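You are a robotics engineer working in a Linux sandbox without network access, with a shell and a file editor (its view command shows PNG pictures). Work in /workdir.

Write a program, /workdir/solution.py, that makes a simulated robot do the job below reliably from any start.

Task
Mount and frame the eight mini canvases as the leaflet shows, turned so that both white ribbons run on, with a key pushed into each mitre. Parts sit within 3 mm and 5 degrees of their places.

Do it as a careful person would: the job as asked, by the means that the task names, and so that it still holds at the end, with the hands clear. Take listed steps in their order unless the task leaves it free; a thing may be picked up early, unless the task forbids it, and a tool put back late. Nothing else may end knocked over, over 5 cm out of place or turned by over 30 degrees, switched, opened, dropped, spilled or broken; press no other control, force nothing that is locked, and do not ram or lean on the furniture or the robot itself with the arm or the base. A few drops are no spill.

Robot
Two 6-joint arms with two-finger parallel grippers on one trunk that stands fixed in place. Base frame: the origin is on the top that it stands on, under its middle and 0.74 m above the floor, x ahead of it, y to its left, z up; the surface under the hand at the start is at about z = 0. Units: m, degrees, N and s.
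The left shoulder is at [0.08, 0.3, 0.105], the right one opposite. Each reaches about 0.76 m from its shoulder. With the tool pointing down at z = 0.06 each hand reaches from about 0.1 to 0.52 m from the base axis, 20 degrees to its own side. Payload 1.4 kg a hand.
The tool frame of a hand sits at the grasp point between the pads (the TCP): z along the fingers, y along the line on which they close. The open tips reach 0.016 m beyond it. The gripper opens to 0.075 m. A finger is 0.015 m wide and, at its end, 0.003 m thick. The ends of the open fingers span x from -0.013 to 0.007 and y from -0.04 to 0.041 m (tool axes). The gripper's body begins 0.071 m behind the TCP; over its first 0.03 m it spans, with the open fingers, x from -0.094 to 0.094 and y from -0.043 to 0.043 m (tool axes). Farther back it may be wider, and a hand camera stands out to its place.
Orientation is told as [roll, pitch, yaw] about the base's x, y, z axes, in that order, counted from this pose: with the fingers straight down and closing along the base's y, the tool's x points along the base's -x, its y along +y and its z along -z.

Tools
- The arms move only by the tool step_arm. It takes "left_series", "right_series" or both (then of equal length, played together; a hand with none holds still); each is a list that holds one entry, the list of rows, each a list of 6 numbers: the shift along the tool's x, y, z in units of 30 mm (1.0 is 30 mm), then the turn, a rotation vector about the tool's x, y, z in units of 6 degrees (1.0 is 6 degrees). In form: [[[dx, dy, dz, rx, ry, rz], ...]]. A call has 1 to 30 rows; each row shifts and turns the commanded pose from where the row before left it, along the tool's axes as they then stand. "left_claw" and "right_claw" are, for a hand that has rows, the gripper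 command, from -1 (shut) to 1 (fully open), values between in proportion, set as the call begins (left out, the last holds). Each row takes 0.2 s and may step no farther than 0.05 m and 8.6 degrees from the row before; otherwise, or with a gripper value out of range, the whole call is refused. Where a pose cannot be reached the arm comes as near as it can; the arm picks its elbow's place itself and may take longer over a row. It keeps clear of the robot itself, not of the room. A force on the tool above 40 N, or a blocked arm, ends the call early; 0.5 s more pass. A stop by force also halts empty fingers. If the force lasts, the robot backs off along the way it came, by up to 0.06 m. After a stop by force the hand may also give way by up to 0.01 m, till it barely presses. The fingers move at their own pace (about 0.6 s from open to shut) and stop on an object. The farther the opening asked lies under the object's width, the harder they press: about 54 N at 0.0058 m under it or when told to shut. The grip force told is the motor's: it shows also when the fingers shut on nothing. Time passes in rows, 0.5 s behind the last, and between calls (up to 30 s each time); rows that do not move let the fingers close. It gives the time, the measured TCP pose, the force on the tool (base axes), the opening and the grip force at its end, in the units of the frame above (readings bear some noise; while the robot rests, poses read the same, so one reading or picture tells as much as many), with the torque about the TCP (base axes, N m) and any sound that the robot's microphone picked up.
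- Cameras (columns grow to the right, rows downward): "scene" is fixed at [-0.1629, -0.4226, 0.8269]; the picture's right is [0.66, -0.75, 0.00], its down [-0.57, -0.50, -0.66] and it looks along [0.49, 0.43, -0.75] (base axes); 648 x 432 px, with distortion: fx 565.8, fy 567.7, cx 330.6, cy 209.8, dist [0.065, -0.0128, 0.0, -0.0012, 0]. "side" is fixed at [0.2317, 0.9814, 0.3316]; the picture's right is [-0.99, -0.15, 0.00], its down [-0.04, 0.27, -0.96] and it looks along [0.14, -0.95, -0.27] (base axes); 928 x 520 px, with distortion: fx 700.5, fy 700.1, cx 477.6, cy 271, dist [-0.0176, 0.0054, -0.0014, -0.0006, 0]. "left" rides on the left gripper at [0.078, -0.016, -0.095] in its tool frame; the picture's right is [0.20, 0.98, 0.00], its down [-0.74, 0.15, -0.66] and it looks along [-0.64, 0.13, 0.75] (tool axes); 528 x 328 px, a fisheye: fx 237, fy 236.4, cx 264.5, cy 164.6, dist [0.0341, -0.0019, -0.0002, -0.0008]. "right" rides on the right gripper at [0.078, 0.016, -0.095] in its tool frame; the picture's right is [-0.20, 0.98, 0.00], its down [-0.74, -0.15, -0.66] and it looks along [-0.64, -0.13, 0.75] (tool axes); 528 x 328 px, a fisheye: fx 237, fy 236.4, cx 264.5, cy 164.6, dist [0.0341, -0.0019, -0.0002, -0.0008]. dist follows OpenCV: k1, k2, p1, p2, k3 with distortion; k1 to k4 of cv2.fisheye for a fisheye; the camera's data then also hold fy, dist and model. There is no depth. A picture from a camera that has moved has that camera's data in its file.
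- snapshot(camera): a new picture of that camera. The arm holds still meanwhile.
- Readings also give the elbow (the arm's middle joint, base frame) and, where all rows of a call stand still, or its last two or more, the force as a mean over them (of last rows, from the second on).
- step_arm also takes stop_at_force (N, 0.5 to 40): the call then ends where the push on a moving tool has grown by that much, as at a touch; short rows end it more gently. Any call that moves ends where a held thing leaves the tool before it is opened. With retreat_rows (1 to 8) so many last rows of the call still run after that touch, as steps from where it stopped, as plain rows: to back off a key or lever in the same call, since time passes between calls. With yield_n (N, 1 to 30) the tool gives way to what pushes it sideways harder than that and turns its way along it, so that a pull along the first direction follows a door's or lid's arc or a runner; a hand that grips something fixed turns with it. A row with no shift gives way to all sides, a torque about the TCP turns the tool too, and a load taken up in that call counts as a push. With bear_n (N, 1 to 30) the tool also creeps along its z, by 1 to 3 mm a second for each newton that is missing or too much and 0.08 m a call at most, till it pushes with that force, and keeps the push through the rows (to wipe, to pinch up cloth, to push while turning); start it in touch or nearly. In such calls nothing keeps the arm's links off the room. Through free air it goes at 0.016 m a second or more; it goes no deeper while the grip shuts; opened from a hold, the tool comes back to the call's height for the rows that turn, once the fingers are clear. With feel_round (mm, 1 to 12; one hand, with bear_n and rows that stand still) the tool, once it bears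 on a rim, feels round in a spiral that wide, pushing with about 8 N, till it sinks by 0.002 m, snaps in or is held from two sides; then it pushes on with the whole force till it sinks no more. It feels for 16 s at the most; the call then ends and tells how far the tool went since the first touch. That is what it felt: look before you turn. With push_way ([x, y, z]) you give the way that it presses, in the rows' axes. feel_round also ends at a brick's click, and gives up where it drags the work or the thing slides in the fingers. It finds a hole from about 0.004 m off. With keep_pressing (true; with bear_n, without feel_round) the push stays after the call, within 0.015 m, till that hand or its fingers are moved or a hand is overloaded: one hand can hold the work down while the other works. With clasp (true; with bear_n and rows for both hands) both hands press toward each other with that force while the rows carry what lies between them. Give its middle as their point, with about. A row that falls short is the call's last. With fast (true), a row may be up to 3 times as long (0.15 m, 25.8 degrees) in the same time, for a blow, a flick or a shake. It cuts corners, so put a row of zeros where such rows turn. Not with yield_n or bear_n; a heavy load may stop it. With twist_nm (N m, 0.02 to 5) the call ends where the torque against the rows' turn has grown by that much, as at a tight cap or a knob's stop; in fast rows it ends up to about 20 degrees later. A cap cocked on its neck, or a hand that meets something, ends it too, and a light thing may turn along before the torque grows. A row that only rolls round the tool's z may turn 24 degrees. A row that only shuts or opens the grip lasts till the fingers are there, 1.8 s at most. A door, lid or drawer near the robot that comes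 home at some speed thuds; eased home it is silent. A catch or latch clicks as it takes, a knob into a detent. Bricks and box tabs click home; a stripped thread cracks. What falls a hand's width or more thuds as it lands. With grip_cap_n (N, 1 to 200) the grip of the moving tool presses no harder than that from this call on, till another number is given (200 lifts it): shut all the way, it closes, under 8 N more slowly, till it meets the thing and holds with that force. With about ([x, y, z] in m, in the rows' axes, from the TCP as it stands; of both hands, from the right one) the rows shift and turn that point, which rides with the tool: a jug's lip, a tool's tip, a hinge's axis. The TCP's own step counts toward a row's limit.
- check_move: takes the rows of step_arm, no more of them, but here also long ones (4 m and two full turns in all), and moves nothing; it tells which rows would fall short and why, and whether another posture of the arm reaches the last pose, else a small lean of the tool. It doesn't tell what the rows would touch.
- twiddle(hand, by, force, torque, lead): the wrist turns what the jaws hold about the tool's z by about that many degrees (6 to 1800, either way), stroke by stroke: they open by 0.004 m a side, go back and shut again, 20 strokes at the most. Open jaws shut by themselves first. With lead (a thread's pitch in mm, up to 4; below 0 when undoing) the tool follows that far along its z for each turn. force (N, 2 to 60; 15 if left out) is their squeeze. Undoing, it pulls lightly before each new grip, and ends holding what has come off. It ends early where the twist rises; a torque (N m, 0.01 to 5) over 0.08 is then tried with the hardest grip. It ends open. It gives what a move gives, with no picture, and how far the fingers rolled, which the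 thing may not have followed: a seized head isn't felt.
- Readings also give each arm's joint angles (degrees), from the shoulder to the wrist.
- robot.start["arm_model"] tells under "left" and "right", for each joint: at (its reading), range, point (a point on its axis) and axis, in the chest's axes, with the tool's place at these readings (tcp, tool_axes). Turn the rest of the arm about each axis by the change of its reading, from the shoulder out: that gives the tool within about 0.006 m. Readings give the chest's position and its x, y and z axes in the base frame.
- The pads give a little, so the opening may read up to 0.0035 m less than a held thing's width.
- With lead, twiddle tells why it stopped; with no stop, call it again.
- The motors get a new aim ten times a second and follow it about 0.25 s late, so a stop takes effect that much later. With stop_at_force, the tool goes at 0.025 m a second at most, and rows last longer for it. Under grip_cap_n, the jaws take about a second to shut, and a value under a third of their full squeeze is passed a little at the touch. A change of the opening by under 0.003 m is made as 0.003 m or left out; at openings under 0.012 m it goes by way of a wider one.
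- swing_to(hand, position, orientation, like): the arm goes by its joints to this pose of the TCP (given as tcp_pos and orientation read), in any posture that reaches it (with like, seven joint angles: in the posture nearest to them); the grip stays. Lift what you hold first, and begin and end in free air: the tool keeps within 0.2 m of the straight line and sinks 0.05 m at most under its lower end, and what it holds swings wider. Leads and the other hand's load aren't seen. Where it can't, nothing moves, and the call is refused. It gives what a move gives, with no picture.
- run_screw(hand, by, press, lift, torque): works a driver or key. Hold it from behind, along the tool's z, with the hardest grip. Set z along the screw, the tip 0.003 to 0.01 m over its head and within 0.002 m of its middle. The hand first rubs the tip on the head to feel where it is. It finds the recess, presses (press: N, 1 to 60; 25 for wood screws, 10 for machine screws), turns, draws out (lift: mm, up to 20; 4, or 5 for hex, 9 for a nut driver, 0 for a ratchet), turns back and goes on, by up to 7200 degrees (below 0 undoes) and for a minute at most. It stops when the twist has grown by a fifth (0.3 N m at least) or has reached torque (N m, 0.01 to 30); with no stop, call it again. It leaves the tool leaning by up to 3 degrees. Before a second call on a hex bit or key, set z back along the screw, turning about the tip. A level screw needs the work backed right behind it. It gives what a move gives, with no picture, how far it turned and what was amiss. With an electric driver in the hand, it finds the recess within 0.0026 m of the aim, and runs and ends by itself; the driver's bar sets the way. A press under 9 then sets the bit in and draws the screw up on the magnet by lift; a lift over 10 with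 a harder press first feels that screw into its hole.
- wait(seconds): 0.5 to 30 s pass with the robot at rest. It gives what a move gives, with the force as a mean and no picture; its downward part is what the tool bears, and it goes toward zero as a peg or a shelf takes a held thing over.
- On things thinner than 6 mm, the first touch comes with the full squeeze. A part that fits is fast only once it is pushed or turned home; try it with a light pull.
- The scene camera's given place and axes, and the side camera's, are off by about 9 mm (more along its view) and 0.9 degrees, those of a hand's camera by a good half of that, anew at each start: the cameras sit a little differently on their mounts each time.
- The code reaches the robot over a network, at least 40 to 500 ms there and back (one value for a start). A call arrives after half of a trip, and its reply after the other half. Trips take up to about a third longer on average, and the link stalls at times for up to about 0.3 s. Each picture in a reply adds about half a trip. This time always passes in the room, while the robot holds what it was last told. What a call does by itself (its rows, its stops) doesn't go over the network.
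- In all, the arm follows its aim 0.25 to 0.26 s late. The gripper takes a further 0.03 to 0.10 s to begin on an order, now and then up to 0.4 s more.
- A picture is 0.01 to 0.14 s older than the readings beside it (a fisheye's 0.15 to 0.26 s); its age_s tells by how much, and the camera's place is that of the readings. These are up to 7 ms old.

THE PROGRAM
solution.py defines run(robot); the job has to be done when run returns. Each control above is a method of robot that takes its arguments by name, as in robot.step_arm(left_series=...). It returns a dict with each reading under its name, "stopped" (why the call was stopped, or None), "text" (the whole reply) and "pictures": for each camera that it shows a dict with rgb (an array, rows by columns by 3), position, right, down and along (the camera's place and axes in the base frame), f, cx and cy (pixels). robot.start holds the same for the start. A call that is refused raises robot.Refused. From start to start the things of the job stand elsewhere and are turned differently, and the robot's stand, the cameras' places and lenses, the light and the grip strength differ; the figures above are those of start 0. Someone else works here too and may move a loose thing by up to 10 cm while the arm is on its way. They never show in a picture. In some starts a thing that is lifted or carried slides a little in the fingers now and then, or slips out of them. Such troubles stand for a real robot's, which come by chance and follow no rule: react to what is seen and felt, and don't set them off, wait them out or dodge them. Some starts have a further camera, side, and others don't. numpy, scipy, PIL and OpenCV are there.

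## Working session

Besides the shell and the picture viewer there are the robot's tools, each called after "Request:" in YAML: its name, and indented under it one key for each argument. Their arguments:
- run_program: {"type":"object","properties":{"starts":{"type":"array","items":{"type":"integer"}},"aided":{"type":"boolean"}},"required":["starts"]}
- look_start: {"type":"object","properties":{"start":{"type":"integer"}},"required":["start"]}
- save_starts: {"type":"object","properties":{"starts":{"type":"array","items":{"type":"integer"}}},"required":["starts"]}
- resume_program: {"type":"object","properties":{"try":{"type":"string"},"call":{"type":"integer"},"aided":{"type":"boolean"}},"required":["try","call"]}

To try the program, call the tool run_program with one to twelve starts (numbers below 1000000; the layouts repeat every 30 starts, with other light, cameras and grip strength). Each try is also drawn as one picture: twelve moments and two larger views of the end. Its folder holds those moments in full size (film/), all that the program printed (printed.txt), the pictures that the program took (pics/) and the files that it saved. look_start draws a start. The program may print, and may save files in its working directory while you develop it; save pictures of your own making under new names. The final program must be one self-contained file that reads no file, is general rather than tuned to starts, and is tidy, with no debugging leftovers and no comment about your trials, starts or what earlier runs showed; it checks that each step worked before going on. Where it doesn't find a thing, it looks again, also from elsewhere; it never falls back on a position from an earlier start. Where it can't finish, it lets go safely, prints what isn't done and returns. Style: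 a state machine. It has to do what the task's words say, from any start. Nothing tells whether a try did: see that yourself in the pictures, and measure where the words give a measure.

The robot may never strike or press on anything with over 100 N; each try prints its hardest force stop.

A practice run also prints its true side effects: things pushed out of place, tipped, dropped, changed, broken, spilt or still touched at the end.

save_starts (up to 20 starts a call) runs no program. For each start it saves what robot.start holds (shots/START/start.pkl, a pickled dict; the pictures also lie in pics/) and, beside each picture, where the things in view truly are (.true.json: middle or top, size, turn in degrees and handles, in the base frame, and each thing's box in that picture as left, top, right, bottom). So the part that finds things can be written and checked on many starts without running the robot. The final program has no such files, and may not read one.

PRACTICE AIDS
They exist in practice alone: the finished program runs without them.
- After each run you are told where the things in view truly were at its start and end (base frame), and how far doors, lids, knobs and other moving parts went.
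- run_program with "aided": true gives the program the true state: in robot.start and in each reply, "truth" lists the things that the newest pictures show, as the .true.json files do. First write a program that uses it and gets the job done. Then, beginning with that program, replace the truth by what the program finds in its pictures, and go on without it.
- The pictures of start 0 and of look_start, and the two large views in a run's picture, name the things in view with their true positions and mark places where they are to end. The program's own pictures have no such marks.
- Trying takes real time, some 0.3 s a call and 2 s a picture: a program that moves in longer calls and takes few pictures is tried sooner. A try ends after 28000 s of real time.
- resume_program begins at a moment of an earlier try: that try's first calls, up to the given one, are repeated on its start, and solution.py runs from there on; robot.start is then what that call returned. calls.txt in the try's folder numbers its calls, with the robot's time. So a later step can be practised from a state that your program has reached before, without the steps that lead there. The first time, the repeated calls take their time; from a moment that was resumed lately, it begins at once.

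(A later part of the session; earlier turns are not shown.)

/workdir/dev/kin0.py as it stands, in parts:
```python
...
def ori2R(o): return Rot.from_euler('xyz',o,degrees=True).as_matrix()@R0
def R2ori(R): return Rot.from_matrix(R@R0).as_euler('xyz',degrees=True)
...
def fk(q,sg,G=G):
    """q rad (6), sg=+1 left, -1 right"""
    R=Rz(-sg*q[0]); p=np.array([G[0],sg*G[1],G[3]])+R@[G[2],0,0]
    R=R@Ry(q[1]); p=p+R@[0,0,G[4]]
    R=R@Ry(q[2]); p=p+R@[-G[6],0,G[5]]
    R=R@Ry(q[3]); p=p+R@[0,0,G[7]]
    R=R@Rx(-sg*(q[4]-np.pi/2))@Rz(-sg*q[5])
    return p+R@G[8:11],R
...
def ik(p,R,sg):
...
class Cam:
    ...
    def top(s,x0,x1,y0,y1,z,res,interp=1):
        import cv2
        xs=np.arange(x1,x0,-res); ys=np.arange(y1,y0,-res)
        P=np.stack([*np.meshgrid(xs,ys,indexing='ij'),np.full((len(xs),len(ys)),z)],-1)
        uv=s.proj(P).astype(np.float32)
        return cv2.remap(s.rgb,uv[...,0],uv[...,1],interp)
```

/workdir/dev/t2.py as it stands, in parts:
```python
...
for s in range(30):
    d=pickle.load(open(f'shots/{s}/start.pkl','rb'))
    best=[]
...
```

View /workdir/v/b.png

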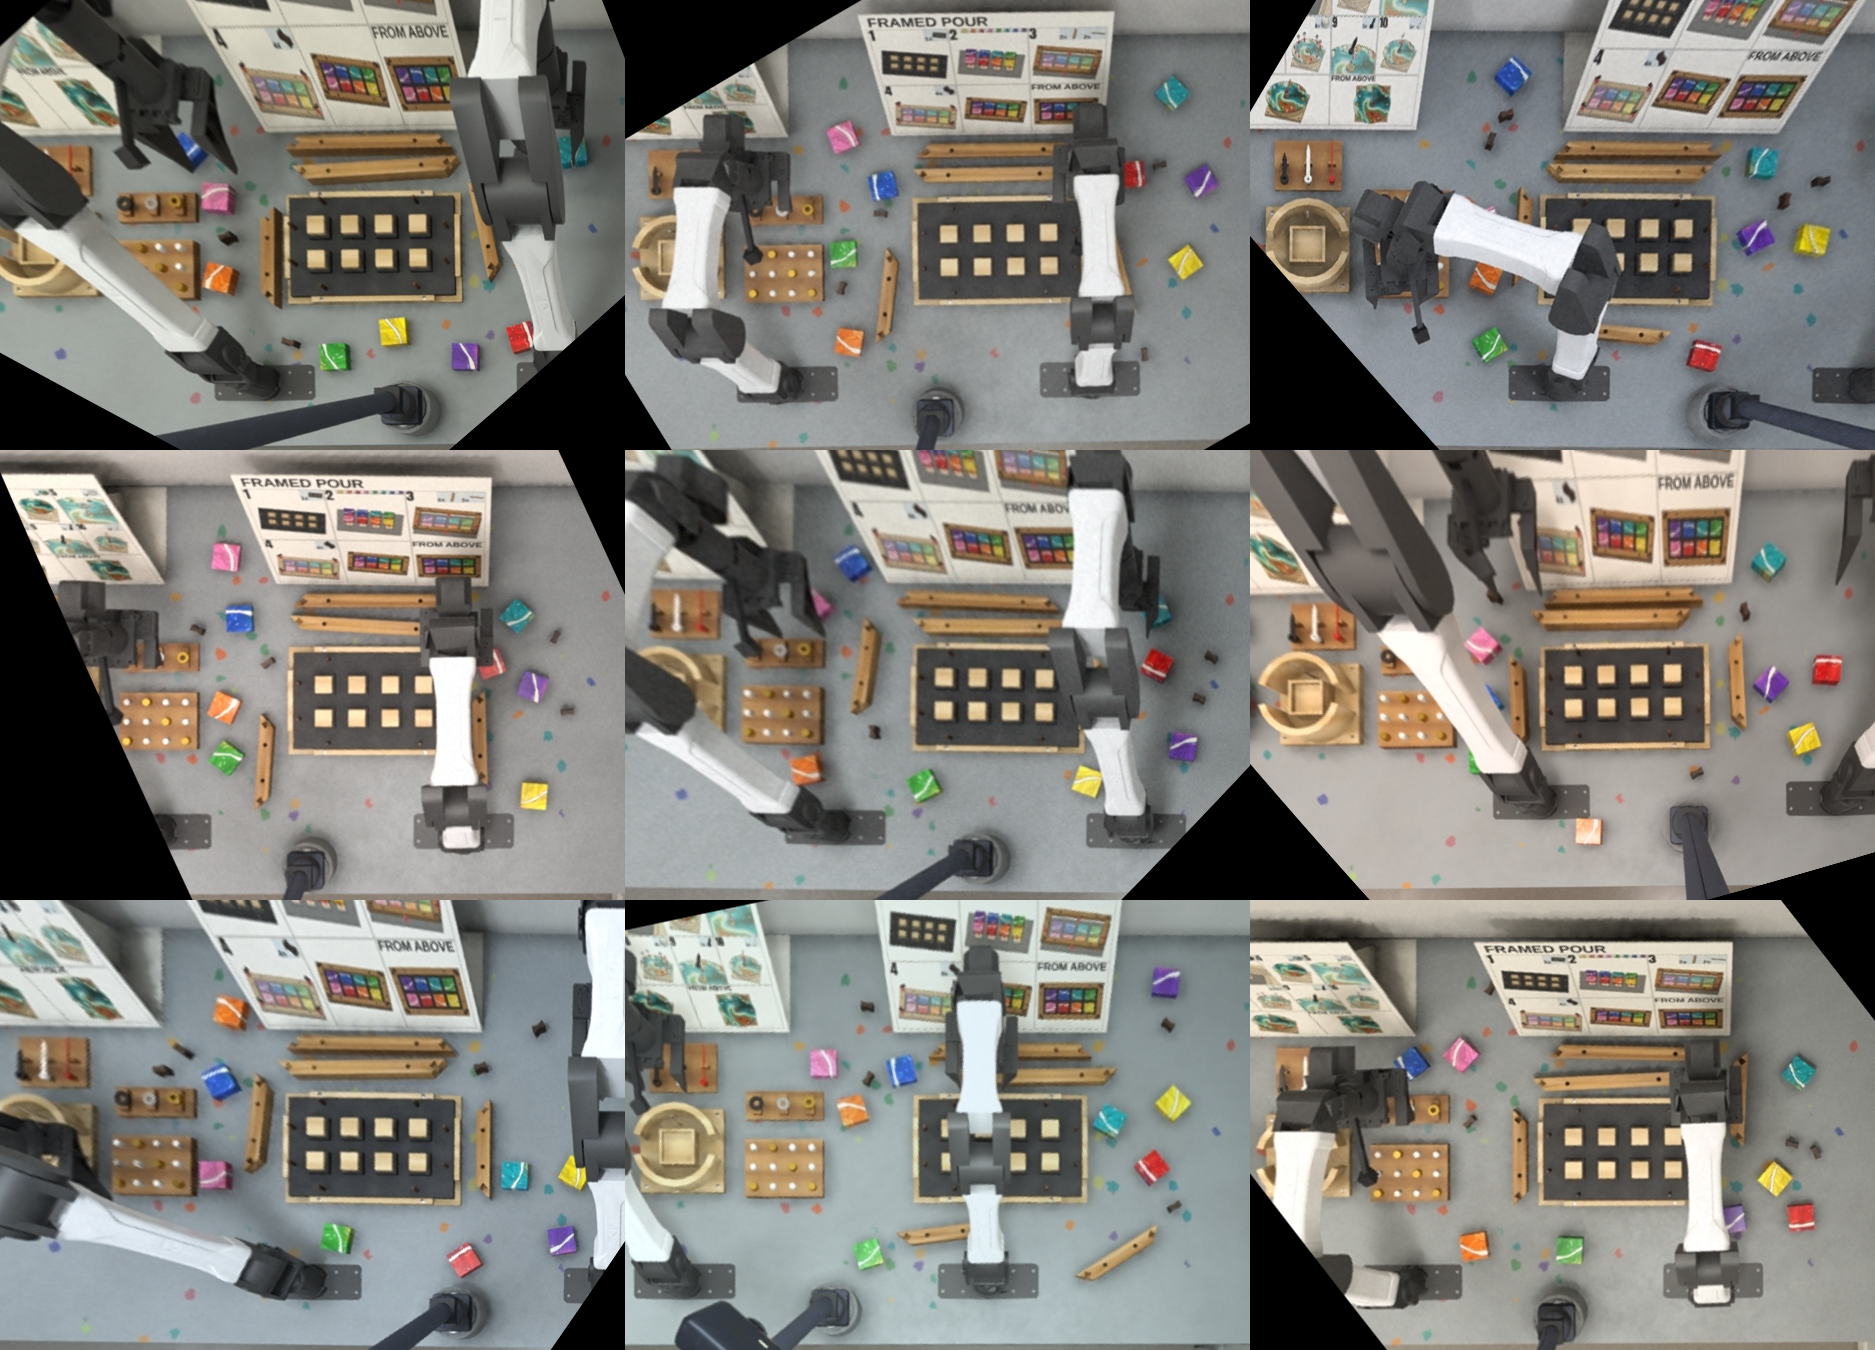

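```bash
cd /workdir; cat > dev/base1.py <<'E'
import time, pickle
LOG=[]
SG={'left':1,'right':-1}
def strip(r): return {k:v for k,v in r.items() if k not in('text',)}
def row(a,b):
    return [float(x) for x in np.r_[a[1].T@(b[0]-a[0])/0.03,np.degrees(Rot.from_matrix(a[1].T@b[1]).as_rotvec())/6]]
class Rob:
    def __init__(s,robot):
        s.robot=robot; s.q={}; s.u={}; s.read(robot.start)
        for k in SG: s.u[k]=ik(np.array(robot.start[k+'_tcp_pos']),ori2R(robot.start[k+'_orientation']),SG[k])
    def read(s,r):
        s.last=r
        for k in SG: s.q[k]=np.radians(np.delete(r[k+'_joint angles'],2))
    def play(s,paths,tag='',claw={},**kw):
        a={}
        for k,P in paths.items():
            ps=[fk(u,SG[k]) for u in [s.u[k]]+list(P)]
            a[k+'_series']=[[row(ps[i],ps[i+1]) for i in range(len(P))]]
            if k in claw: a[k+'_claw']=claw[k]
        r=s.robot.step_arm(**a,**kw)
        for k,P in paths.items(): s.u[k]=P[-1].copy()
        s.read(r); s.log(tag,paths)
        return r
    def log(s,tag,ks):
        r=s.last
        for k in ks: print(tag,k,r['time_s'],'q-u',np.round(np.degrees(s.q[k]-s.u[k]),2),'F',r.get(k+'_mean force',r[k+'_ft_force']),r[k+'_moment'],r['stopped'])
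        LOG.append(dict(kind='move',tag=tag,u={k:v.copy() for k,v in s.u.items()},r=strip(r)))
    def go(s,goals,tag='',hold=0,step=0.03,**kw):
        n=1
        for k,u in goals.items():
            a,b=fk(s.u[k],SG[k]),fk(u,SG[k])
            n=max(n,int(np.ceil(np.linalg.norm(a[0]-b[0])/step*1.2)),int(np.ceil(np.abs(np.degrees(u-s.u[k])).max()/4)))
        P={k:[s.u[k]+(u-s.u[k])*(i+1)/n for i in range(n)]+[u]*hold for k,u in goals.items()}
        m=n+hold
        for i in range(0,m,30): r=s.play({k:v[i:i+30] for k,v in P.items()},tag,**kw)
        return r
    def swing(s,k,u,tag='swing'):
        p,R=fk(u,SG[k])
        r=s.robot.swing_to(hand=k,position=[float(x) for x in p],orientation=[float(x) for x in R2ori(R)])
        s.u[k]=u.copy(); s.read(r); s.log(tag,[k]); return r
    def snap(s,cam,tag=''):
        r=s.robot.snapshot(camera=cam)
        LOG.append(dict(kind='snap',tag=tag,cam=cam,u={k:v.copy() for k,v in s.u.items()},r=strip(r),prev={k:v for k,v in strip(s.last).items() if k!='pictures'}))
        return r
def save(): pickle.dump(LOG,open('log.pkl','wb'))
def Q(k,p,o): return ik(np.array(p,float),ori2R(o),SG[k])
E
cat dev/kin0.py dev/base1.py > solution.py; cat >> solution.py <<'E'
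def run(robot):
    try:
        print('wall',time.time())
        B=Rob(robot)
        c={'left':Q('left',[0.37,0.14,0.10],[0,0,-20]),'right':Q('right',[0.37,-0.12,0.10],[0,0,20])}
        B.go({k:Q(k,[0.37,0.29*SG[k],0.13],[0,0,0]) for k in SG},'up',hold=2)
        B.go(c,'go',hold=2)
        for k in SG: print(B.swing(k,c[k])['text'][:60])
        B.go(c,'still',hold=2)
        sgn=np.array([1,1,-1,1,1,1.])
        seq=list(np.arange(0.25,2.6,0.25))+list(np.arange(2.25,-2.6,-0.25))+list(np.arange(-2.25,2.6,0.5))
        for i,a in enumerate(seq):
            B.go({k:c[k]+np.radians(a)*sgn for k in SG},'tri%.2f'%a,hold=1)
            if i>=9 and i%2==1: B.snap('left','tri')
        for amp in(2.0,2.0,1.5,1.5):
            for s0 in (1,-1):
                B.go({k:c[k]+np.radians(3*s0)*sgn for k in SG},'away')
                P=[np.radians(amp*(1-i/10))*(-1)**i*sgn for i in range(11)]+[0*sgn]
                B.play({k:[c[k]+d for d in P] for k in SG},'dither%.1f'%amp)
        B.snap('left'); B.snap('right')
        print('wall',time.time())
    finally:
        save()
E
```

```text
(no output)
```

Request:
run_program:
  starts: [0,15,12,27]

```text
start 0: the program ran to its end; ended at 83 s after 79 calls; force stops 0; side effects: none; picture: runs/005_start0/film.png
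truly, at the start (base frame, m): long frame bar middle [0.466, 0.063, 0.01], turned -87.0 degrees; long frame bar middle [0.517, 0.075, 0.01], turned 90.0 degrees; short frame bar middle [0.299, 0.274, 0.01], turned 179.0 degrees; short frame bar middle [0.347, -0.147, 0.01], turned 11.0 degrees; bow-tie key middle [0.135, 0.239, 0.009], turned 74.0 degrees; bow-tie key middle [0.315, -0.219, 0.009], turned 162.0 degrees; bow-tie key middle [0.341, 0.359, 0.009], turned -68.0 degrees; bow-tie key middle [0.389, -0.239, 0.009], turned -100.0 degrees; purple mini canvas middle [0.103, -0.103, 0.008], turned -1.0 degrees; blue mini canvas middle [0.509, 0.438, 0.008], turned 137.0 degrees; teal mini canvas middle [0.501, -0.318, 0.008], turned 8.0 degrees; green mini canvas middle [0.106, 0.154, 0.008], turned -177.0 degrees; pink mini canvas middle [0.418, 0.377, 0.008], turned 86.0 degrees; red mini canvas middle [0.14, -0.215, 0.008], turned -164.0 degrees; orange mini canvas middle [0.262, 0.376, 0.008], turned 166.0 degrees; yellow mini canvas middle [0.153, 0.035, 0.008], turned 5.0 degrees
truly, at the end (base frame, m): long frame bar middle [0.466, 0.063, 0.01], turned -87.0 degrees; long frame bar middle [0.517, 0.075, 0.01], turned 90.0 degrees; short frame bar middle [0.299, 0.274, 0.01], turned 179.0 degrees; short frame bar middle [0.347, -0.147, 0.01], turned 11.0 degrees; bow-tie key middle [0.135, 0.239, 0.009], turned 74.0 degrees; bow-tie key middle [0.315, -0.219, 0.009], turned 162.0 degrees; bow-tie key middle [0.341, 0.359, 0.009], turned -68.0 degrees; bow-tie key middle [0.389, -0.239, 0.009], turned -100.0 degrees; purple mini canvas middle [0.103, -0.103, 0.008], turned -1.0 degrees; blue mini canvas middle [0.509, 0.438, 0.008], turned 137.0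 degrees; teal mini canvas middle [0.501, -0.318, 0.008], turned 8.0 degrees; green mini canvas middle [0.106, 0.154, 0.008], turned -177.0 degrees; pink mini canvas middle [0.418, 0.377, 0.008], turned 86.0 degrees; red mini canvas middle [0.14, -0.215, 0.008], turned -164.0 degrees; orange mini canvas middle [0.262, 0.376, 0.008], turned 166.0 degrees; yellow mini canvas middle [0.153, 0.035, 0.008], turned 5.0 degrees
 -2.21 -1.2  -1.18] F [-4.5, 2.7, -2.6] [-0.05, -0.03, -0.04] None
away right 60.0 q-u [-0.04 -1.22  1.47 -1.75 -1.5  -1.24] F [-4.3, -3.3, -2.1] [0.05, -0.04, 0.08] None
dither2.0 left 63.1 q-u [-0.18  0.99 -0.08  0.69  0.6   0.32] F [2.9, -2.3, 0.7] [0.06, 0.0, -0.02] None
dither2.0 right 63.1 q-u [-0.04  1.28  0.07  0.65  0.8   0.56] F [2.2, 1.4, -0.4] [-0.01, 0.02, -0.04] None
away left 64.1 q-u [ 0.22  1.49 -0.48  1.09  0.9   0.62] F [4.1, -2.7, 1.7] [0.09, 0.05, 0.07] None
away right 64.1 q-u [ 0.06  1.48 -0.53  0.95  1.4   0.96] F [4.8, 2.4, 0.7] [-0.07, 0.03, -0.04] None
dither2.0 left 67.2 q-u [ 0.02 -1.11  1.02 -1.01 -0.3  -0.38] F [-3.2, 2.2, -1.2] [-0.05, -0.04, -0.01] None
dither2.0 right 67.2 q-u [ 0.06 -0.82  0.57 -0.65 -0.6  -0.54] F [-2.1, -1.5, -0.4] [0.05, 0.0, 0.03] None
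away left 68.0 q-u [-0.38 -1.21  1.32 -1.91 -1.1  -1.18] F [-4.8, 3.1, -2.7] [-0.01, -0.04, -0.03] None
away right 68.0 q-u [-0.24 -1.02  1.37 -1.75 -1.5  -1.54] F [-4.9, -2.6, -3.0] [0.02, -0.01, 0.08] None
dither1.5 left 71.0 q-u [-0.08  1.49 -0.28  0.79  0.6   0.32] F [1.6, 0.1, -0.2] [0.05, 0.04, 0.01] None
dither1.5 right 71.0 q-u [-0.24  1.38 -0.13  0.55  0.8   0.36] F [3.5, 0.6, -0.1] [-0.07, 0.01, -0.06] None
away left 71.9 q-u [ 0.22  1.69 -1.18  1.79  1.4   0.92] F [4.4, -2.4, 1.4] [0.08, 0.08, 0.02] None
away right 71.9 q-u [ 0.06  2.08 -1.43  1.65  1.5   0.76] F [3.9, 2.3, 2.0] [-0.11, 0.06, -0.03] None
dither1.5 left 75.0 q-u [-0.08 -1.11  0.82 -0.91 -0.4  -0.58] F [-2.3, 0.7, -0.5] [-0.04, -0.05, -0.03] None
dither1.5 right 75.0 q-u [-0.14 -0.62  0.47 -0.85 -0.8  -0.94] F [-1.9, -1.4, -0.8] [0.02, 0.0, 0.02] None
away left 75.8 q-u [-0.28 -1.61  2.02 -2.11 -1.2  -1.08] F [-4.9, 2.4, -2.3] [-0.02, -0.02, -0.05] None
away right 75.8 q-u [-0.14 -1.22  1.27 -1.65 -1.7  -1.64] F [-4.8, -2.5, -1.4] [0.03, -0.02, 0.09] None
dither1.5 left 78.8 q-u [-0.08  1.29 -0.18  0.79  0.7   0.32] F [2.9, -1.3, 0.4] [0.08, 0.0, 0.03] None
dither1.5 right 78.8 q-u [-0.14  1.68 -1.03  1.05  0.9   0.46] F [3.0, 1.4, 1.7] [-0.09, 0.02, 0.0] None
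away left 79.7 q-u [ 0.32  1.49 -0.48  1.49  1.6   1.12] F [4.1, -2.5, 1.6] [0.05, 0.01, 0.09] None
away right 79.7 q-u [ 0.16  1.98 -1.23  1.85  1.7   1.06] F [4.9, 2.8, 1.9] [-0.04, 0.06, -0.07] None
dither1.5 left 82.7 q-u [-0.08 -1.21  1.22 -1.31 -0.4  -0.58] F [-2.9, 1.7, -1.5] [0.0, -0.02, -0.02] None
dither1.5 right 82.7 q-u [-0.04 -0.92  0.67 -0.75 -0.7  -0.74] F [-3.9, -2.6, -1.4] [0.07, -0.01, 0.03] None
wall 1798146436.8790307

start 15: the program ran to its end; ended at 91 s after 79 calls; force stops 0; side effects: none; picture: runs/005_start15/film.png
truly, at the start (base frame, m): long frame bar middle [0.458, -0.018, 0.01], turned -89.0 degrees; long frame bar middle [0.509, 0.014, 0.01], turned 88.0 degrees; short frame bar middle [0.376, 0.234, 0.01], turned -8.0 degrees; short frame bar middle [0.308, -0.244, 0.01], turned 11.0 degrees; bow-tie key middle [0.69, 0.265, 0.009], turned 158.0 degrees; bow-tie key middle [0.324, -0.424, 0.009], turned -111.0 degrees; bow-tie key middle [0.249, 0.218, 0.009], turned -176.0 degrees; bow-tie key middle [0.407, -0.447, 0.009], turned -120.0 degrees; purple mini canvas middle [0.228, -0.393, 0.008], turned 82.0 degrees; blue mini canvas middle [0.583, 0.266, 0.008], turned -54.0 degrees; teal mini canvas middle [0.495, -0.334, 0.008], turned 114.0 degrees; green mini canvas middle [0.144, 0.119, 0.008], turned -63.0 degrees; pink mini canvas middle [0.495, 0.341, 0.008], turned 135.0 degrees; red mini canvas middle [0.388, -0.339, 0.008], turned 63.0 degrees; orange mini canvas middle [0.171, 0.35, 0.008], turned -78.0 degrees; yellow mini canvas middle [0.155, -0.205, 0.008], turned 71.0 degrees
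truly, at the end (base frame, m): long frame bar middle [0.458, -0.018, 0.01], turned -89.0 degrees; long frame bar middle [0.509, 0.014, 0.01], turned 88.0 degrees; short frame bar middle [0.376, 0.234, 0.01], turned -8.0 degrees; short frame bar middle [0.308, -0.244, 0.01], turned 11.0 degrees; bow-tie key middle [0.69, 0.265, 0.009], turned 158.0 degrees; bow-tie key middle [0.324, -0.424, 0.009], turned -111.0 degrees; bow-tie key middle [0.249, 0.218, 0.009], turned -176.0 degrees; bow-tie key middle [0.407, -0.447, 0.009], turned -120.0 degrees; purple mini canvas middle [0.228, -0.393, 0.008], turned 82.0 degrees; blue mini canvas middle [0.583, 0.266, 0.008], turned -54.0 degrees; teal mini canvas middle [0.495, -0.334, 0.008], turned 114.0 degrees; green mini canvas middle [0.144, 0.119, 0.008], turned -63.0 degrees; pink mini canvas middle [0.495, 0.341, 0.008], turned 135.0 degrees; red mini canvas middle [0.388, -0.339, 0.008], turned 63.0 degrees; orange mini canvas middle [0.171, 0.35, 0.008], turned -78.0 degrees; yellow mini canvas middle [0.155, -0.205, 0.008], turned 71.0 degrees
1 -1.5  -1.28] F [-4.3, 2.0, -2.0] [0.0, -0.02, -0.04] None
away right 66.4 q-u [-0.34 -1.22  1.17 -1.85 -1.5  -1.34] F [-4.3, -2.6, -3.5] [0.04, -0.04, 0.1] None
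dither2.0 left 69.5 q-u [-0.18  1.19  0.22  0.49  0.9   0.42] F [-0.2, -0.3, -1.1] [0.02, -0.01, 0.05] None
dither2.0 right 69.5 q-u [-0.04  1.48 -0.43  0.75  0.7   0.46] F [2.7, 1.3, 1.0] [-0.02, 0.03, -0.02] None
away left 70.7 q-u [ 0.12  1.49 -0.58  0.89  1.3   1.02] F [3.1, -1.6, 0.8] [0.04, 0.02, 0.06] None
away right 70.7 q-u [ 0.26  1.78 -0.83  1.25  1.3   0.86] F [4.8, 1.3, 1.7] [-0.03, 0.02, -0.05] None
dither2.0 left 73.8 q-u [ 0.02 -1.11  1.02 -0.71 -0.6  -0.48] F [-2.0, 0.9, -0.9] [-0.09, -0.02, 0.0] None
dither2.0 right 73.8 q-u [-0.04 -0.92  0.97 -1.05 -0.5  -0.64] F [-3.2, -2.7, -1.5] [0.03, -0.07, 0.05] None
away left 74.7 q-u [-0.28 -1.71  1.82 -1.61 -1.6  -1.38] F [-4.6, 2.3, -1.4] [-0.03, -0.01, -0.03] None
away right 74.7 q-u [-0.34 -1.72  1.77 -2.15 -1.3  -1.54] F [-4.9, -3.1, -3.5] [0.05, -0.02, 0.07] None
dither1.5 left 77.8 q-u [-0.18  1.19  0.12  0.39  1.    0.42] F [1.6, -1.2, -0.5] [0.04, 0.0, 0.01] None
dither1.5 right 77.8 q-u [-0.14  1.28 -0.03  0.55  0.6   0.36] F [1.4, 1.1, -0.1] [-0.01, 0.01, -0.01] None
away left 78.7 q-u [ 0.22  1.89 -1.08  1.59  1.8   1.02] F [4.5, -1.9, 0.9] [0.03, 0.02, 0.07] None
away right 78.7 q-u [ 0.16  1.88 -0.83  1.45  1.6   1.26] F [4.8, 1.8, 2.2] [-0.03, 0.05, -0.12] None
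dither1.5 left 81.8 q-u [ 0.02 -1.01  1.22 -0.81 -0.6  -0.68] F [-3.0, 1.0, -2.1] [-0.02, -0.03, -0.04] None
dither1.5 right 81.8 q-u [-0.14 -0.92  0.67 -0.85 -0.6  -0.74] F [-4.6, -3.5, -1.6] [0.07, -0.05, 0.0] None
away left 83.0 q-u [-0.28 -1.71  1.62 -1.41 -1.3  -1.18] F [-4.1, 3.5, -1.5] [-0.03, -0.03, -0.02] None
away right 83.0 q-u [-0.24 -1.12  0.97 -1.15 -0.9  -1.14] F [-4.8, -3.3, -2.0] [0.12, -0.02, 0.03] None
dither1.5 left 86.1 q-u [-0.18  1.19  0.22  0.49  1.    0.32] F [2.4, 0.0, 0.0] [0.01, -0.02, 0.04] None
dither1.5 right 86.1 q-u [-0.04  1.58 -0.13  0.75  0.8   0.46] F [3.2, 0.9, -0.1] [-0.04, -0.01, -0.01] None
away left 87.0 q-u [ 0.12  1.49 -0.38  0.99  1.7   0.92] F [4.2, -1.7, 1.8] [0.03, 0.01, 0.06] None
away right 87.0 q-u [ 0.06  1.98 -1.33  1.75  1.5   1.16] F [4.8, 1.9, 1.0] [-0.05, 0.05, -0.06] None
dither1.5 left 90.1 q-u [-0.08 -1.31  1.22 -1.01 -0.7  -0.88] F [-2.4, 1.3, -0.4] [-0.05, 0.01, -0.04] None
dither1.5 right 90.1 q-u [-0.04 -0.92  0.77 -0.95 -0.6  -0.84] F [-4.6, -2.3, -2.4] [0.06, -0.01, 0.03] None
wall 1798146445.854749

start 12: the program ran to its end; ended at 88 s after 79 calls; force stops 0; side effects: none; picture: runs/005_start12/film.png
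truly, at the start (base frame, m): long frame bar middle [0.466, -0.074, 0.01], turned -87.0 degrees; long frame bar middle [0.517, 0.025, 0.01], turned 90.0 degrees; short frame bar middle [0.331, 0.228, 0.01], turned 0.0 degrees; short frame bar middle [0.332, -0.19, 0.01], turned -179.0 degrees; bow-tie key middle [0.367, 0.341, 0.009], turned -12.0 degrees; bow-tie key middle [0.302, -0.288, 0.009], turned 117.0 degrees; bow-tie key middle [0.432, 0.297, 0.009], turned -46.0 degrees; bow-tie key middle [0.403, -0.238, 0.009], turned 169.0 degrees; purple mini canvas middle [0.435, -0.307, 0.008], turned 157.0 degrees; blue mini canvas middle [0.239, 0.291, 0.008], turned -13.0 degrees; teal mini canvas middle [0.569, -0.304, 0.008], turned 17.0 degrees; green mini canvas middle [0.132, 0.192, 0.008], turned -136.0 degrees; pink mini canvas middle [0.511, 0.304, 0.008], turned -170.0 degrees; red mini canvas middle [0.137, -0.097, 0.008], turned -116.0 degrees; orange mini canvas middle [0.485, 0.403, 0.008], turned 110.0 degrees; yellow mini canvas middle [0.165, -0.178, 0.008], turned 100.0 degrees
truly, at the end (base frame, m): long frame bar middle [0.466, -0.074, 0.01], turned -87.0 degrees; long frame bar middle [0.517, 0.025, 0.01], turned 90.0 degrees; short frame bar middle [0.331, 0.228, 0.01], turned 0.0 degrees; short frame bar middle [0.332, -0.19, 0.01], turned -179.0 degrees; bow-tie key middle [0.367, 0.341, 0.009], turned -12.0 degrees; bow-tie key middle [0.302, -0.288, 0.009], turned 117.0 degrees; bow-tie key middle [0.432, 0.297, 0.009], turned -46.0 degrees; bow-tie key middle [0.403, -0.238, 0.009], turned 169.0 degrees; purple mini canvas middle [0.435, -0.307, 0.008], turned 157.0 degrees; blue mini canvas middle [0.239, 0.291, 0.008], turned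 -13.0 degrees; teal mini canvas middle [0.569, -0.304, 0.008], turned 17.0 degrees; green mini canvas middle [0.132, 0.192, 0.008], turned -136.0 degrees; pink mini canvas middle [0.511, 0.304, 0.008], turned -170.0 degrees; red mini canvas middle [0.137, -0.097, 0.008], turned -116.0 degrees; orange mini canvas middle [0.485, 0.403, 0.008], turned 110.0 degrees; yellow mini canvas middle [0.165, -0.178, 0.008], turned 100.0 degrees
1 -1.5  -0.98] F [-5.3, 2.9, -1.4] [-0.1, -0.07, -0.03] None
away right 64.3 q-u [-0.34 -1.12  1.47 -1.55 -1.2  -1.54] F [-3.6, -3.8, -2.5] [0.08, -0.01, 0.06] None
dither2.0 left 67.5 q-u [-0.08  1.09 -0.08  0.79  0.8   0.32] F [3.3, -1.8, -0.3] [0.09, 0.02, 0.01] None
dither2.0 right 67.5 q-u [-0.04  1.38 -0.23  0.75  0.5   0.46] F [2.2, 1.8, 0.6] [-0.04, 0.02, -0.02] None
away left 68.4 q-u [ 0.12  1.69 -1.08  2.09  1.8   1.12] F [4.7, -2.4, 1.8] [0.07, 0.0, 0.05] None
away right 68.4 q-u [ 0.06  1.68 -1.03  1.65  1.4   1.36] F [4.6, 1.6, 2.6] [-0.05, 0.09, -0.06] None
dither2.0 left 71.5 q-u [ 0.02 -0.81  0.72 -0.71 -0.6  -0.48] F [-3.2, 1.4, -1.3] [-0.05, -0.01, -0.04] None
dither2.0 right 71.5 q-u [-0.04 -0.72  0.67 -0.75 -0.4  -0.74] F [-3.5, -1.5, -2.3] [0.04, -0.07, 0.02] None
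away left 72.5 q-u [-0.28 -1.41  1.42 -1.31 -1.3  -0.98] F [-4.9, 2.6, -1.3] [-0.1, -0.01, -0.03] None
away right 72.5 q-u [-0.24 -1.22  1.57 -1.75 -1.1  -1.34] F [-4.0, -2.5, -2.2] [0.07, -0.07, 0.05] None
dither1.5 left 75.7 q-u [-0.08  1.19  0.12  0.69  1.    0.22] F [2.0, -0.6, -0.8] [0.07, 0.01, -0.02] None
dither1.5 right 75.7 q-u [-0.14  1.18 -0.03  0.45  0.6   0.56] F [2.6, 2.6, 1.0] [-0.05, 0.01, -0.05] None
away left 76.5 q-u [ 0.22  1.29 -0.68  1.59  1.8   1.12] F [4.0, -1.7, 2.3] [0.05, 0.02, 0.06] None
away right 76.5 q-u [ 0.16  1.68 -1.03  1.65  1.5   1.16] F [4.3, 2.1, 2.5] [-0.02, 0.04, -0.07] None
dither1.5 left 79.6 q-u [-0.08 -1.21  1.22 -1.21 -0.7  -0.48] F [-2.9, 0.2, -1.2] [-0.07, -0.03, -0.01] None
dither1.5 right 79.6 q-u [-0.14 -0.82  0.77 -0.95 -0.4  -0.74] F [-3.2, -2.6, -1.1] [0.03, -0.03, 0.0] None
away left 80.5 q-u [-0.38 -1.81  2.32 -2.31 -1.7  -1.28] F [-4.8, 2.8, -2.0] [-0.05, -0.01, -0.05] None
away right 80.5 q-u [-0.34 -1.22  1.57 -1.95 -1.4  -1.64] F [-4.6, -2.1, -3.5] [0.03, -0.05, 0.07] None
dither1.5 left 83.6 q-u [-0.08  0.89  0.12  0.49  1.    0.22] F [3.5, -1.6, 2.2] [0.1, 0.02, 0.0] None
dither1.5 right 83.6 q-u [-0.24  1.38 -0.23  0.65  0.5   0.36] F [2.8, 1.3, 0.4] [-0.06, -0.02, -0.06] None
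away left 84.5 q-u [ 0.32  1.29 -0.48  1.59  1.9   1.12] F [4.3, -1.9, 1.0] [0.01, 0.02, 0.05] None
away right 84.5 q-u [ 0.16  1.78 -1.33  1.75  1.3   1.06] F [5.0, 2.0, 1.4] [-0.06, 0.04, -0.03] None
dither1.5 left 87.5 q-u [-0.08 -1.21  1.32 -1.31 -0.7  -0.68] F [-2.3, 1.6, -1.4] [-0.04, -0.03, -0.01] None
dither1.5 right 87.5 q-u [-0.14 -1.02  0.97 -1.05 -0.6  -0.94] F [-4.5, -1.6, -1.1] [0.04, -0.04, 0.03] None
wall 1798146444.7368062

start 27: the program ran to its end; ended at 101 s after 79 calls; force stops 0; side effects: none; picture: runs/005_start27/film.png
truly, at the start (base frame, m): long frame bar middle [0.462, 0.038, 0.01], turned -92.0 degrees; long frame bar middle [0.518, -0.029, 0.01], turned 89.0 degrees; short frame bar middle [0.333, 0.251, 0.01], turned -5.0 degrees; short frame bar middle [0.352, -0.225, 0.01], turned 178.0 degrees; bow-tie key middle [0.465, 0.342, 0.009], turned 27.0 degrees; bow-tie key middle [0.642, -0.223, 0.009], turned 166.0 degrees; bow-tie key middle [0.499, 0.262, 0.009], turned 134.0 degrees; bow-tie key middle [0.46, -0.322, 0.009], turned 152.0 degrees; purple mini canvas middle [0.307, -0.299, 0.008], turned 119.0 degrees; blue mini canvas middle [0.147, 0.234, 0.008], turned -36.0 degrees; teal mini canvas middle [0.39, -0.305, 0.008], turned -80.0 degrees; green mini canvas middle [0.173, 0.321, 0.008], turned -110.0 degrees; pink mini canvas middle [0.605, 0.319, 0.008], turned -8.0 degrees; red mini canvas middle [0.199, -0.353, 0.008], turned 73.0 degrees; orange mini canvas middle [0.334, 0.326, 0.008], turned -98.0 degrees; yellow mini canvas middle [0.121, -0.115, 0.008], turned 28.0 degrees
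truly, at the end (base frame, m): long frame bar middle [0.462, 0.038, 0.01], turned -92.0 degrees; long frame bar middle [0.518, -0.029, 0.01], turned 89.0 degrees; short frame bar middle [0.333, 0.251, 0.01], turned -5.0 degrees; short frame bar middle [0.352, -0.225, 0.01], turned 178.0 degrees; bow-tie key middle [0.465, 0.342, 0.009], turned 27.0 degrees; bow-tie key middle [0.642, -0.223, 0.009], turned 166.0 degrees; bow-tie key middle [0.499, 0.262, 0.009], turned 134.0 degrees; bow-tie key middle [0.46, -0.322, 0.009], turned 152.0 degrees; purple mini canvas middle [0.307, -0.299, 0.008], turned 119.0 degrees; blue mini canvas middle [0.147, 0.234, 0.008], turned -36.0 degrees; teal mini canvas middle [0.39, -0.305, 0.008], turned -80.0 degrees; green mini canvas middle [0.173, 0.321, 0.008], turned -110.0 degrees; pink mini canvas middle [0.605, 0.319, 0.008], turned -8.0 degrees; red mini canvas middle [0.199, -0.353, 0.008], turned 73.0 degrees; orange mini canvas middle [0.334, 0.326, 0.008], turned -98.0 degrees; yellow mini canvas middle [0.121, -0.115, 0.008], turned 28.0 degrees
.6  -1.28] F [-4.4, 2.5, -1.9] [-0.05, -0.03, -0.09] None
away right 75.3 q-u [-0.34 -1.72  2.27 -2.25 -1.5  -1.34] F [-4.2, -3.4, -1.6] [0.04, -0.07, 0.09] None
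dither2.0 left 78.5 q-u [-0.18  1.09  0.12  0.79  0.7   0.42] F [1.9, -1.2, -0.6] [0.05, -0.01, 0.04] None
dither2.0 right 78.5 q-u [-0.14  1.08  0.07  0.45  0.7   0.36] F [1.5, 1.4, 0.1] [-0.06, 0.04, -0.02] None
away left 79.6 q-u [ 0.22  1.49 -0.78  1.79  1.7   1.42] F [3.9, -1.8, 0.7] [0.05, 0.03, 0.08] None
away right 79.6 q-u [ 0.16  1.98 -1.43  1.65  1.5   1.26] F [3.7, 2.2, 1.2] [-0.07, 0.06, -0.05] None
dither2.0 left 82.8 q-u [ 0.02 -1.21  1.02 -1.01 -0.6  -0.48] F [-2.2, 1.3, -1.9] [0.01, -0.01, -0.01] None
dither2.0 right 82.8 q-u [-0.04 -0.52  0.57 -1.05 -0.6  -0.64] F [-2.3, -1.2, -1.4] [-0.01, 0.02, 0.04] None
away left 84.0 q-u [-0.28 -1.71  1.72 -1.91 -1.2  -1.18] F [-2.9, 2.7, -1.7] [-0.07, -0.05, -0.07] None
away right 84.0 q-u [-0.14 -1.32  1.67 -1.95 -1.3  -1.14] F [-4.2, -2.7, -1.8] [0.08, -0.06, 0.05] None
dither1.5 left 87.2 q-u [-0.18  1.09 -0.08  0.89  0.9   0.32] F [3.2, -1.6, 0.9] [0.07, 0.03, 0.03] None
dither1.5 right 87.2 q-u [-0.14  1.48 -0.73  0.75  0.7   0.36] F [4.9, 3.1, 1.2] [-0.06, 0.0, -0.06] None
away left 88.3 q-u [ 0.22  1.49 -0.78  1.49  1.6   0.72] F [3.8, -2.3, 1.1] [0.09, 0.05, -0.01] None
away right 88.3 q-u [-0.04  1.58 -1.03  1.45  1.2   0.86] F [4.7, 2.1, 1.3] [-0.1, 0.04, -0.01] None
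dither1.5 left 91.5 q-u [-0.18 -1.21  1.32 -1.31 -0.7  -0.78] F [-4.1, 2.2, -1.7] [-0.01, -0.04, -0.06] None
dither1.5 right 91.5 q-u [-0.14 -0.82  0.77 -1.05 -0.7  -0.64] F [-2.1, -1.4, -0.3] [0.01, -0.02, 0.02] None
away left 92.6 q-u [-0.28 -1.21  1.22 -1.81 -1.6  -1.48] F [-2.8, 2.1, -1.5] [-0.04, -0.04, -0.06] None
away right 92.6 q-u [-0.34 -1.62  1.77 -1.95 -1.5  -1.34] F [-4.4, -2.3, -2.1] [0.06, -0.04, 0.03] None
dither1.5 left 95.8 q-u [-0.18  1.19  0.12  0.69  0.9   0.42] F [3.1, -1.5, 0.1] [0.07, 0.05, 0.04] None
dither1.5 right 95.8 q-u [-0.24  1.28 -0.83  0.95  0.7   0.26] F [1.3, 1.4, 0.7] [-0.03, 0.02, -0.06] None
away left 96.8 q-u [ 0.12  1.39 -0.48  1.59  1.9   1.02] F [4.2, -1.0, 1.1] [0.05, 0.02, 0.01] None
away right 96.8 q-u [ 0.16  1.88 -1.13  1.75  1.6   1.16] F [4.8, 2.3, 1.7] [-0.03, 0.05, -0.09] None
dither1.5 left 100.0 q-u [-0.28 -1.11  0.92 -1.21 -0.8  -0.78] F [-3.1, 1.1, -0.8] [-0.04, -0.02, -0.04] None
dither1.5 right 100.0 q-u [-0.04 -0.82  0.57 -0.85 -0.7  -0.64] F [-1.5, -0.9, -1.6] [0.03, -0.02, 0.02] None
wall 1798146449.5245225
```

```bash
cd /workdir; ls runs; grep wall runs/*/printed.txt
```

```text
002_start7
004_start0
005_start0
005_start12
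005_start15
005_start27
runs/005_start0/printed.txt:wall 1798146324.6830685
runs/005_start0/printed.txt:wall 1798146436.8790307
runs/005_start12/printed.txt:wall 1798146324.4779868
runs/005_start12/printed.txt:wall 1798146444.7368062
runs/005_start15/printed.txt:wall 1798146325.1793346
runs/005_start15/printed.txt:wall 1798146445.854749
runs/005_start27/printed.txt:wall 1798146324.9275227
runs/005_start27/printed.txt:wall 1798146449.5245225
```

```bash
cd /workdir; cat > dev/plot.py <<'E'
import numpy as np,cv2
COL=[(200,0,0),(0,150,0),(0,0,220),(200,0,200),(0,150,200),(100,100,0),(0,0,0),(120,120,120)]
def panel(series,w=480,h=360,title='',line=True,xr=None,yr=None):
    im=np.full((h,w,3),255,np.uint8)
    X=np.concatenate([s[0] for s in series]); Y=np.concatenate([s[1] for s in series])
    x0,x1=xr or (X.min(),X.max()+1e-9); y0,y1=yr or (Y.min(),Y.max()+1e-9)
    f=lambda x,y:(int(40+(x-x0)/(x1-x0)*(w-50)),int(h-20-(y-y0)/(y1-y0)*(h-40)))
    for a,b,ax in((x0,x1,0),(y0,y1,1)):
        st=10**np.floor(np.log10((b-a)/2.5)); st*= 5 if (b-a)/st>20 else 2 if (b-a)/st>10 else 1
        for v in np.arange(np.ceil(a/st)*st,b,st):
            p,q=(f(v,y0),f(v,y1)) if ax==0 else (f(x0,v),f(x1,v))
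            cv2.line(im,p,q,(225,225,225)); cv2.putText(im,'%g'%round(v,6),(p[0]-8,h-5) if ax==0 else (2,p[1]+3),0,0.35,(0,0,0))
    for i,s in enumerate(series):
        pts=[f(x,y) for x,y in zip(s[0],s[1])]
        for j,p in enumerate(pts):
            cv2.circle(im,p,2,COL[i%8],-1)
            if line and j: cv2.line(im,pts[j-1],p,COL[i%8],1,cv2.LINE_AA)
    cv2.putText(im,title,(45,14),0,0.5,(0,0,0)); return im
def grid(ps,n,fn):
    ps=list(ps)
    while len(ps)%n: ps.append(ps[0]*0)
    cv2.imwrite(fn,np.vstack([np.hstack(ps[i:i+n]) for i in range(0,len(ps),n)]))
E
cat > dev/t3.py <<'E'
import sys; sys.path.insert(0,'dev')
from kin0 import *; from plot import *
import pickle
S=[[] for j in range(6)]
for s in(0,15):
  L=pickle.load(open(f'runs/005_start{s}/log.pkl','rb'))
  for k,sg in(('left',1),('right',-1)):
    E=[e for e in L if e['kind']=='move' and e['tag'].startswith(('tri','still'))]
    u=np.degrees([e['u'][k] for e in E]); q=np.array([np.delete(e['r'][k+'_joint angles'],2) for e in E])
    for j in range(6): S[j].append((u[:,j]-u[0,j],q[:,j]-u[0,j]))
grid([panel(S[j],title='J%d'%(j+1)) for j in range(6)],3,'v/a.png')
E
python3 dev/t3.py; head -12 runs/005_start0/printed.txt
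```

```text
wall 1798146324.6830685
up left 1.6 q-u [-0.62  1.33 -0.61 -0.33 -0.8  -0.62] F [4.6, 0.78, 1.69] [-0.02, 0.0, -0.05] None
up right 1.6 q-u [-0.62  1.43 -1.01  1.37 -1.2  -0.52] F [4.41, -0.46, 1.8] [0.04, 0.05, 0.04] None
go left 4.0 q-u [-0.28 -1.71  2.02  0.89 -0.7  -0.58] F [-4.93, 2.31, -1.4] [-0.05, 0.09, -0.06] None
go right 4.0 q-u [-0.04 -1.82  1.97  1.05 -1.3  -0.74] F [-4.32, -2.18, -1.39] [0.04, 0.09, 0.02] None
swing left 4.9 q-u [-0.28 -1.41  1.42  0.89 -0.6  -0.58] F [-5.6, 2.2, -1.7] [-0.06, 0.03, -0.02] None
time_s: 4.9
left_tcp_pos: [0.3617, 0.1444, 0.1035]
left_orie
swing right 5.7 q-u [-0.14 -1.52  1.57  1.05 -1.3  -0.74] F [-4.9, -2.6, -2.4] [0.02, 0.08, 0.06] None
time_s: 5.7
left_tcp_pos: [0.3625, 0.144, 0.1042]
```

View /workdir/v/a.png

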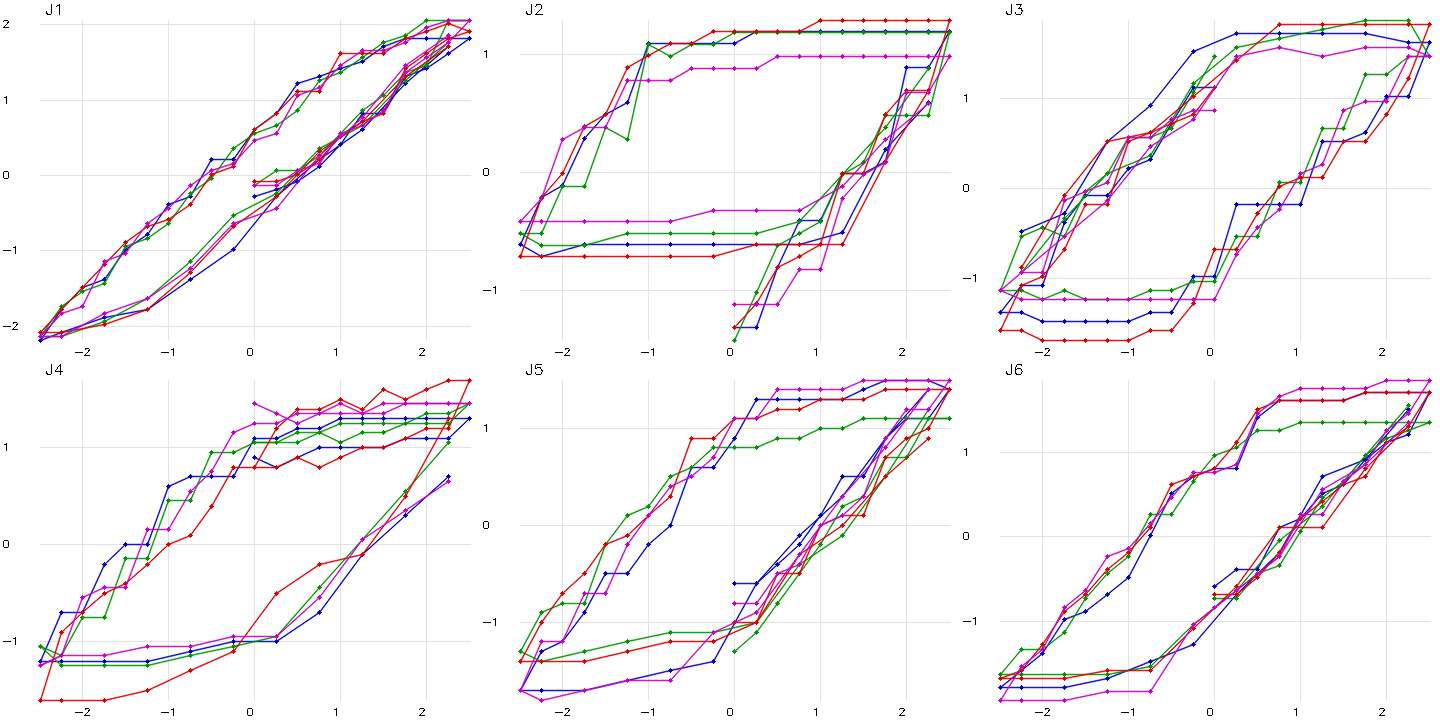

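```bash
cd /workdir; python3 - <<'E'
import cv2,numpy as np
im=cv2.imread('runs/004_start0/pics/081_left.png')[0:230,230:528]
im=(255*(im/255.)**0.6).astype(np.uint8)
cv2.imwrite('v/a.png',cv2.resize(im,None,fx=5,fy=5,interpolation=cv2.INTER_CUBIC))
E
```

```text
(no output)
```

View /workdir/v/a.png

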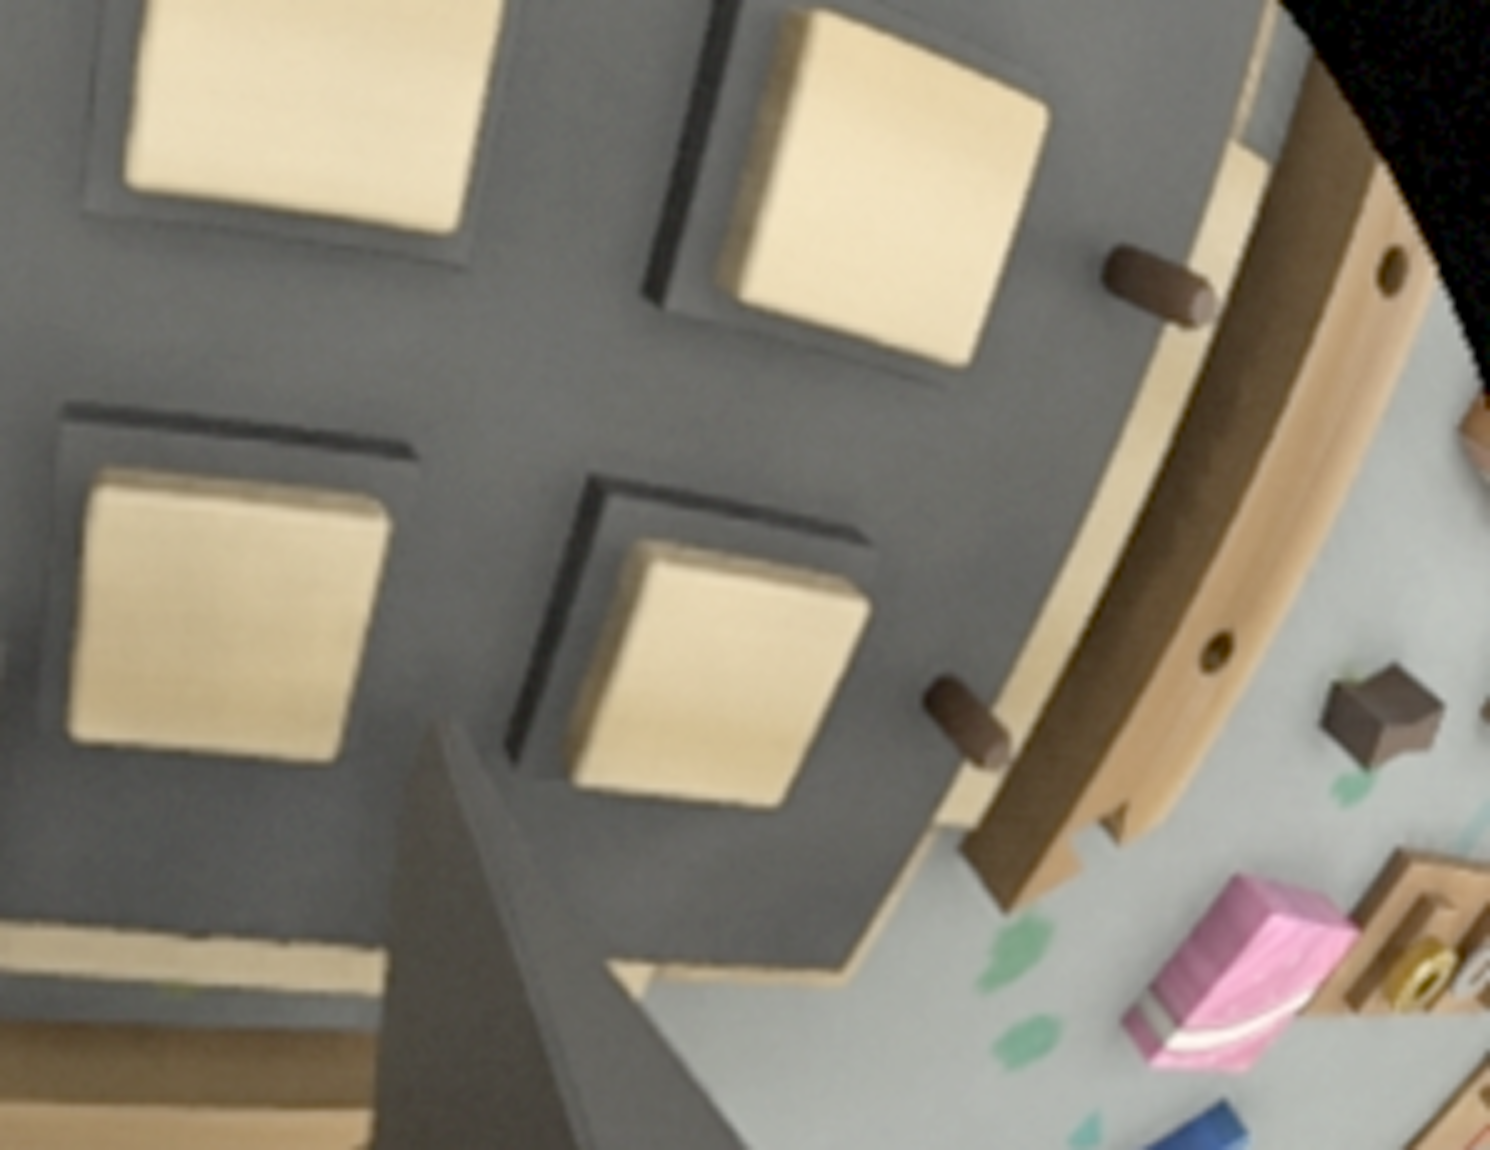

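```bash
cd /workdir; cat > dev/t4.py <<'E'
import sys; sys.path.insert(0,'dev')
from kin0 import *
import pickle,cv2,json
ims=[]
for s in (24,25,29,3,1,13):
    d=pickle.load(open(f'shots/{s}/start.pkl','rb'))
    c=Cam(d['pictures']['scene']); im=c.top(-0.2,0.9,-1.2,1.0,0,0.0025)[:440,:880].copy()
    for y in np.arange(-1.2,1,0.1): cv2.line(im,(int((1-y)/.0025),0),(int((1-y)/.0025),8),(255,0,0)); cv2.putText(im,'%.1f'%y,(int((1-y)/.0025)-10,20),0,.35,(255,0,0))
    for x in np.arange(-.2,.9,0.1): cv2.putText(im,'-%.1f'%abs(x),(0,int((.9-x)/.0025)+3),0,.35,(255,0,0))
    ims.append(im)
cv2.imwrite('v/b.png',np.vstack([np.hstack(ims[i:i+2]) for i in(0,2,4)])[...,::-1])
E
python3 dev/t4.py
```

```text
(no output)
```

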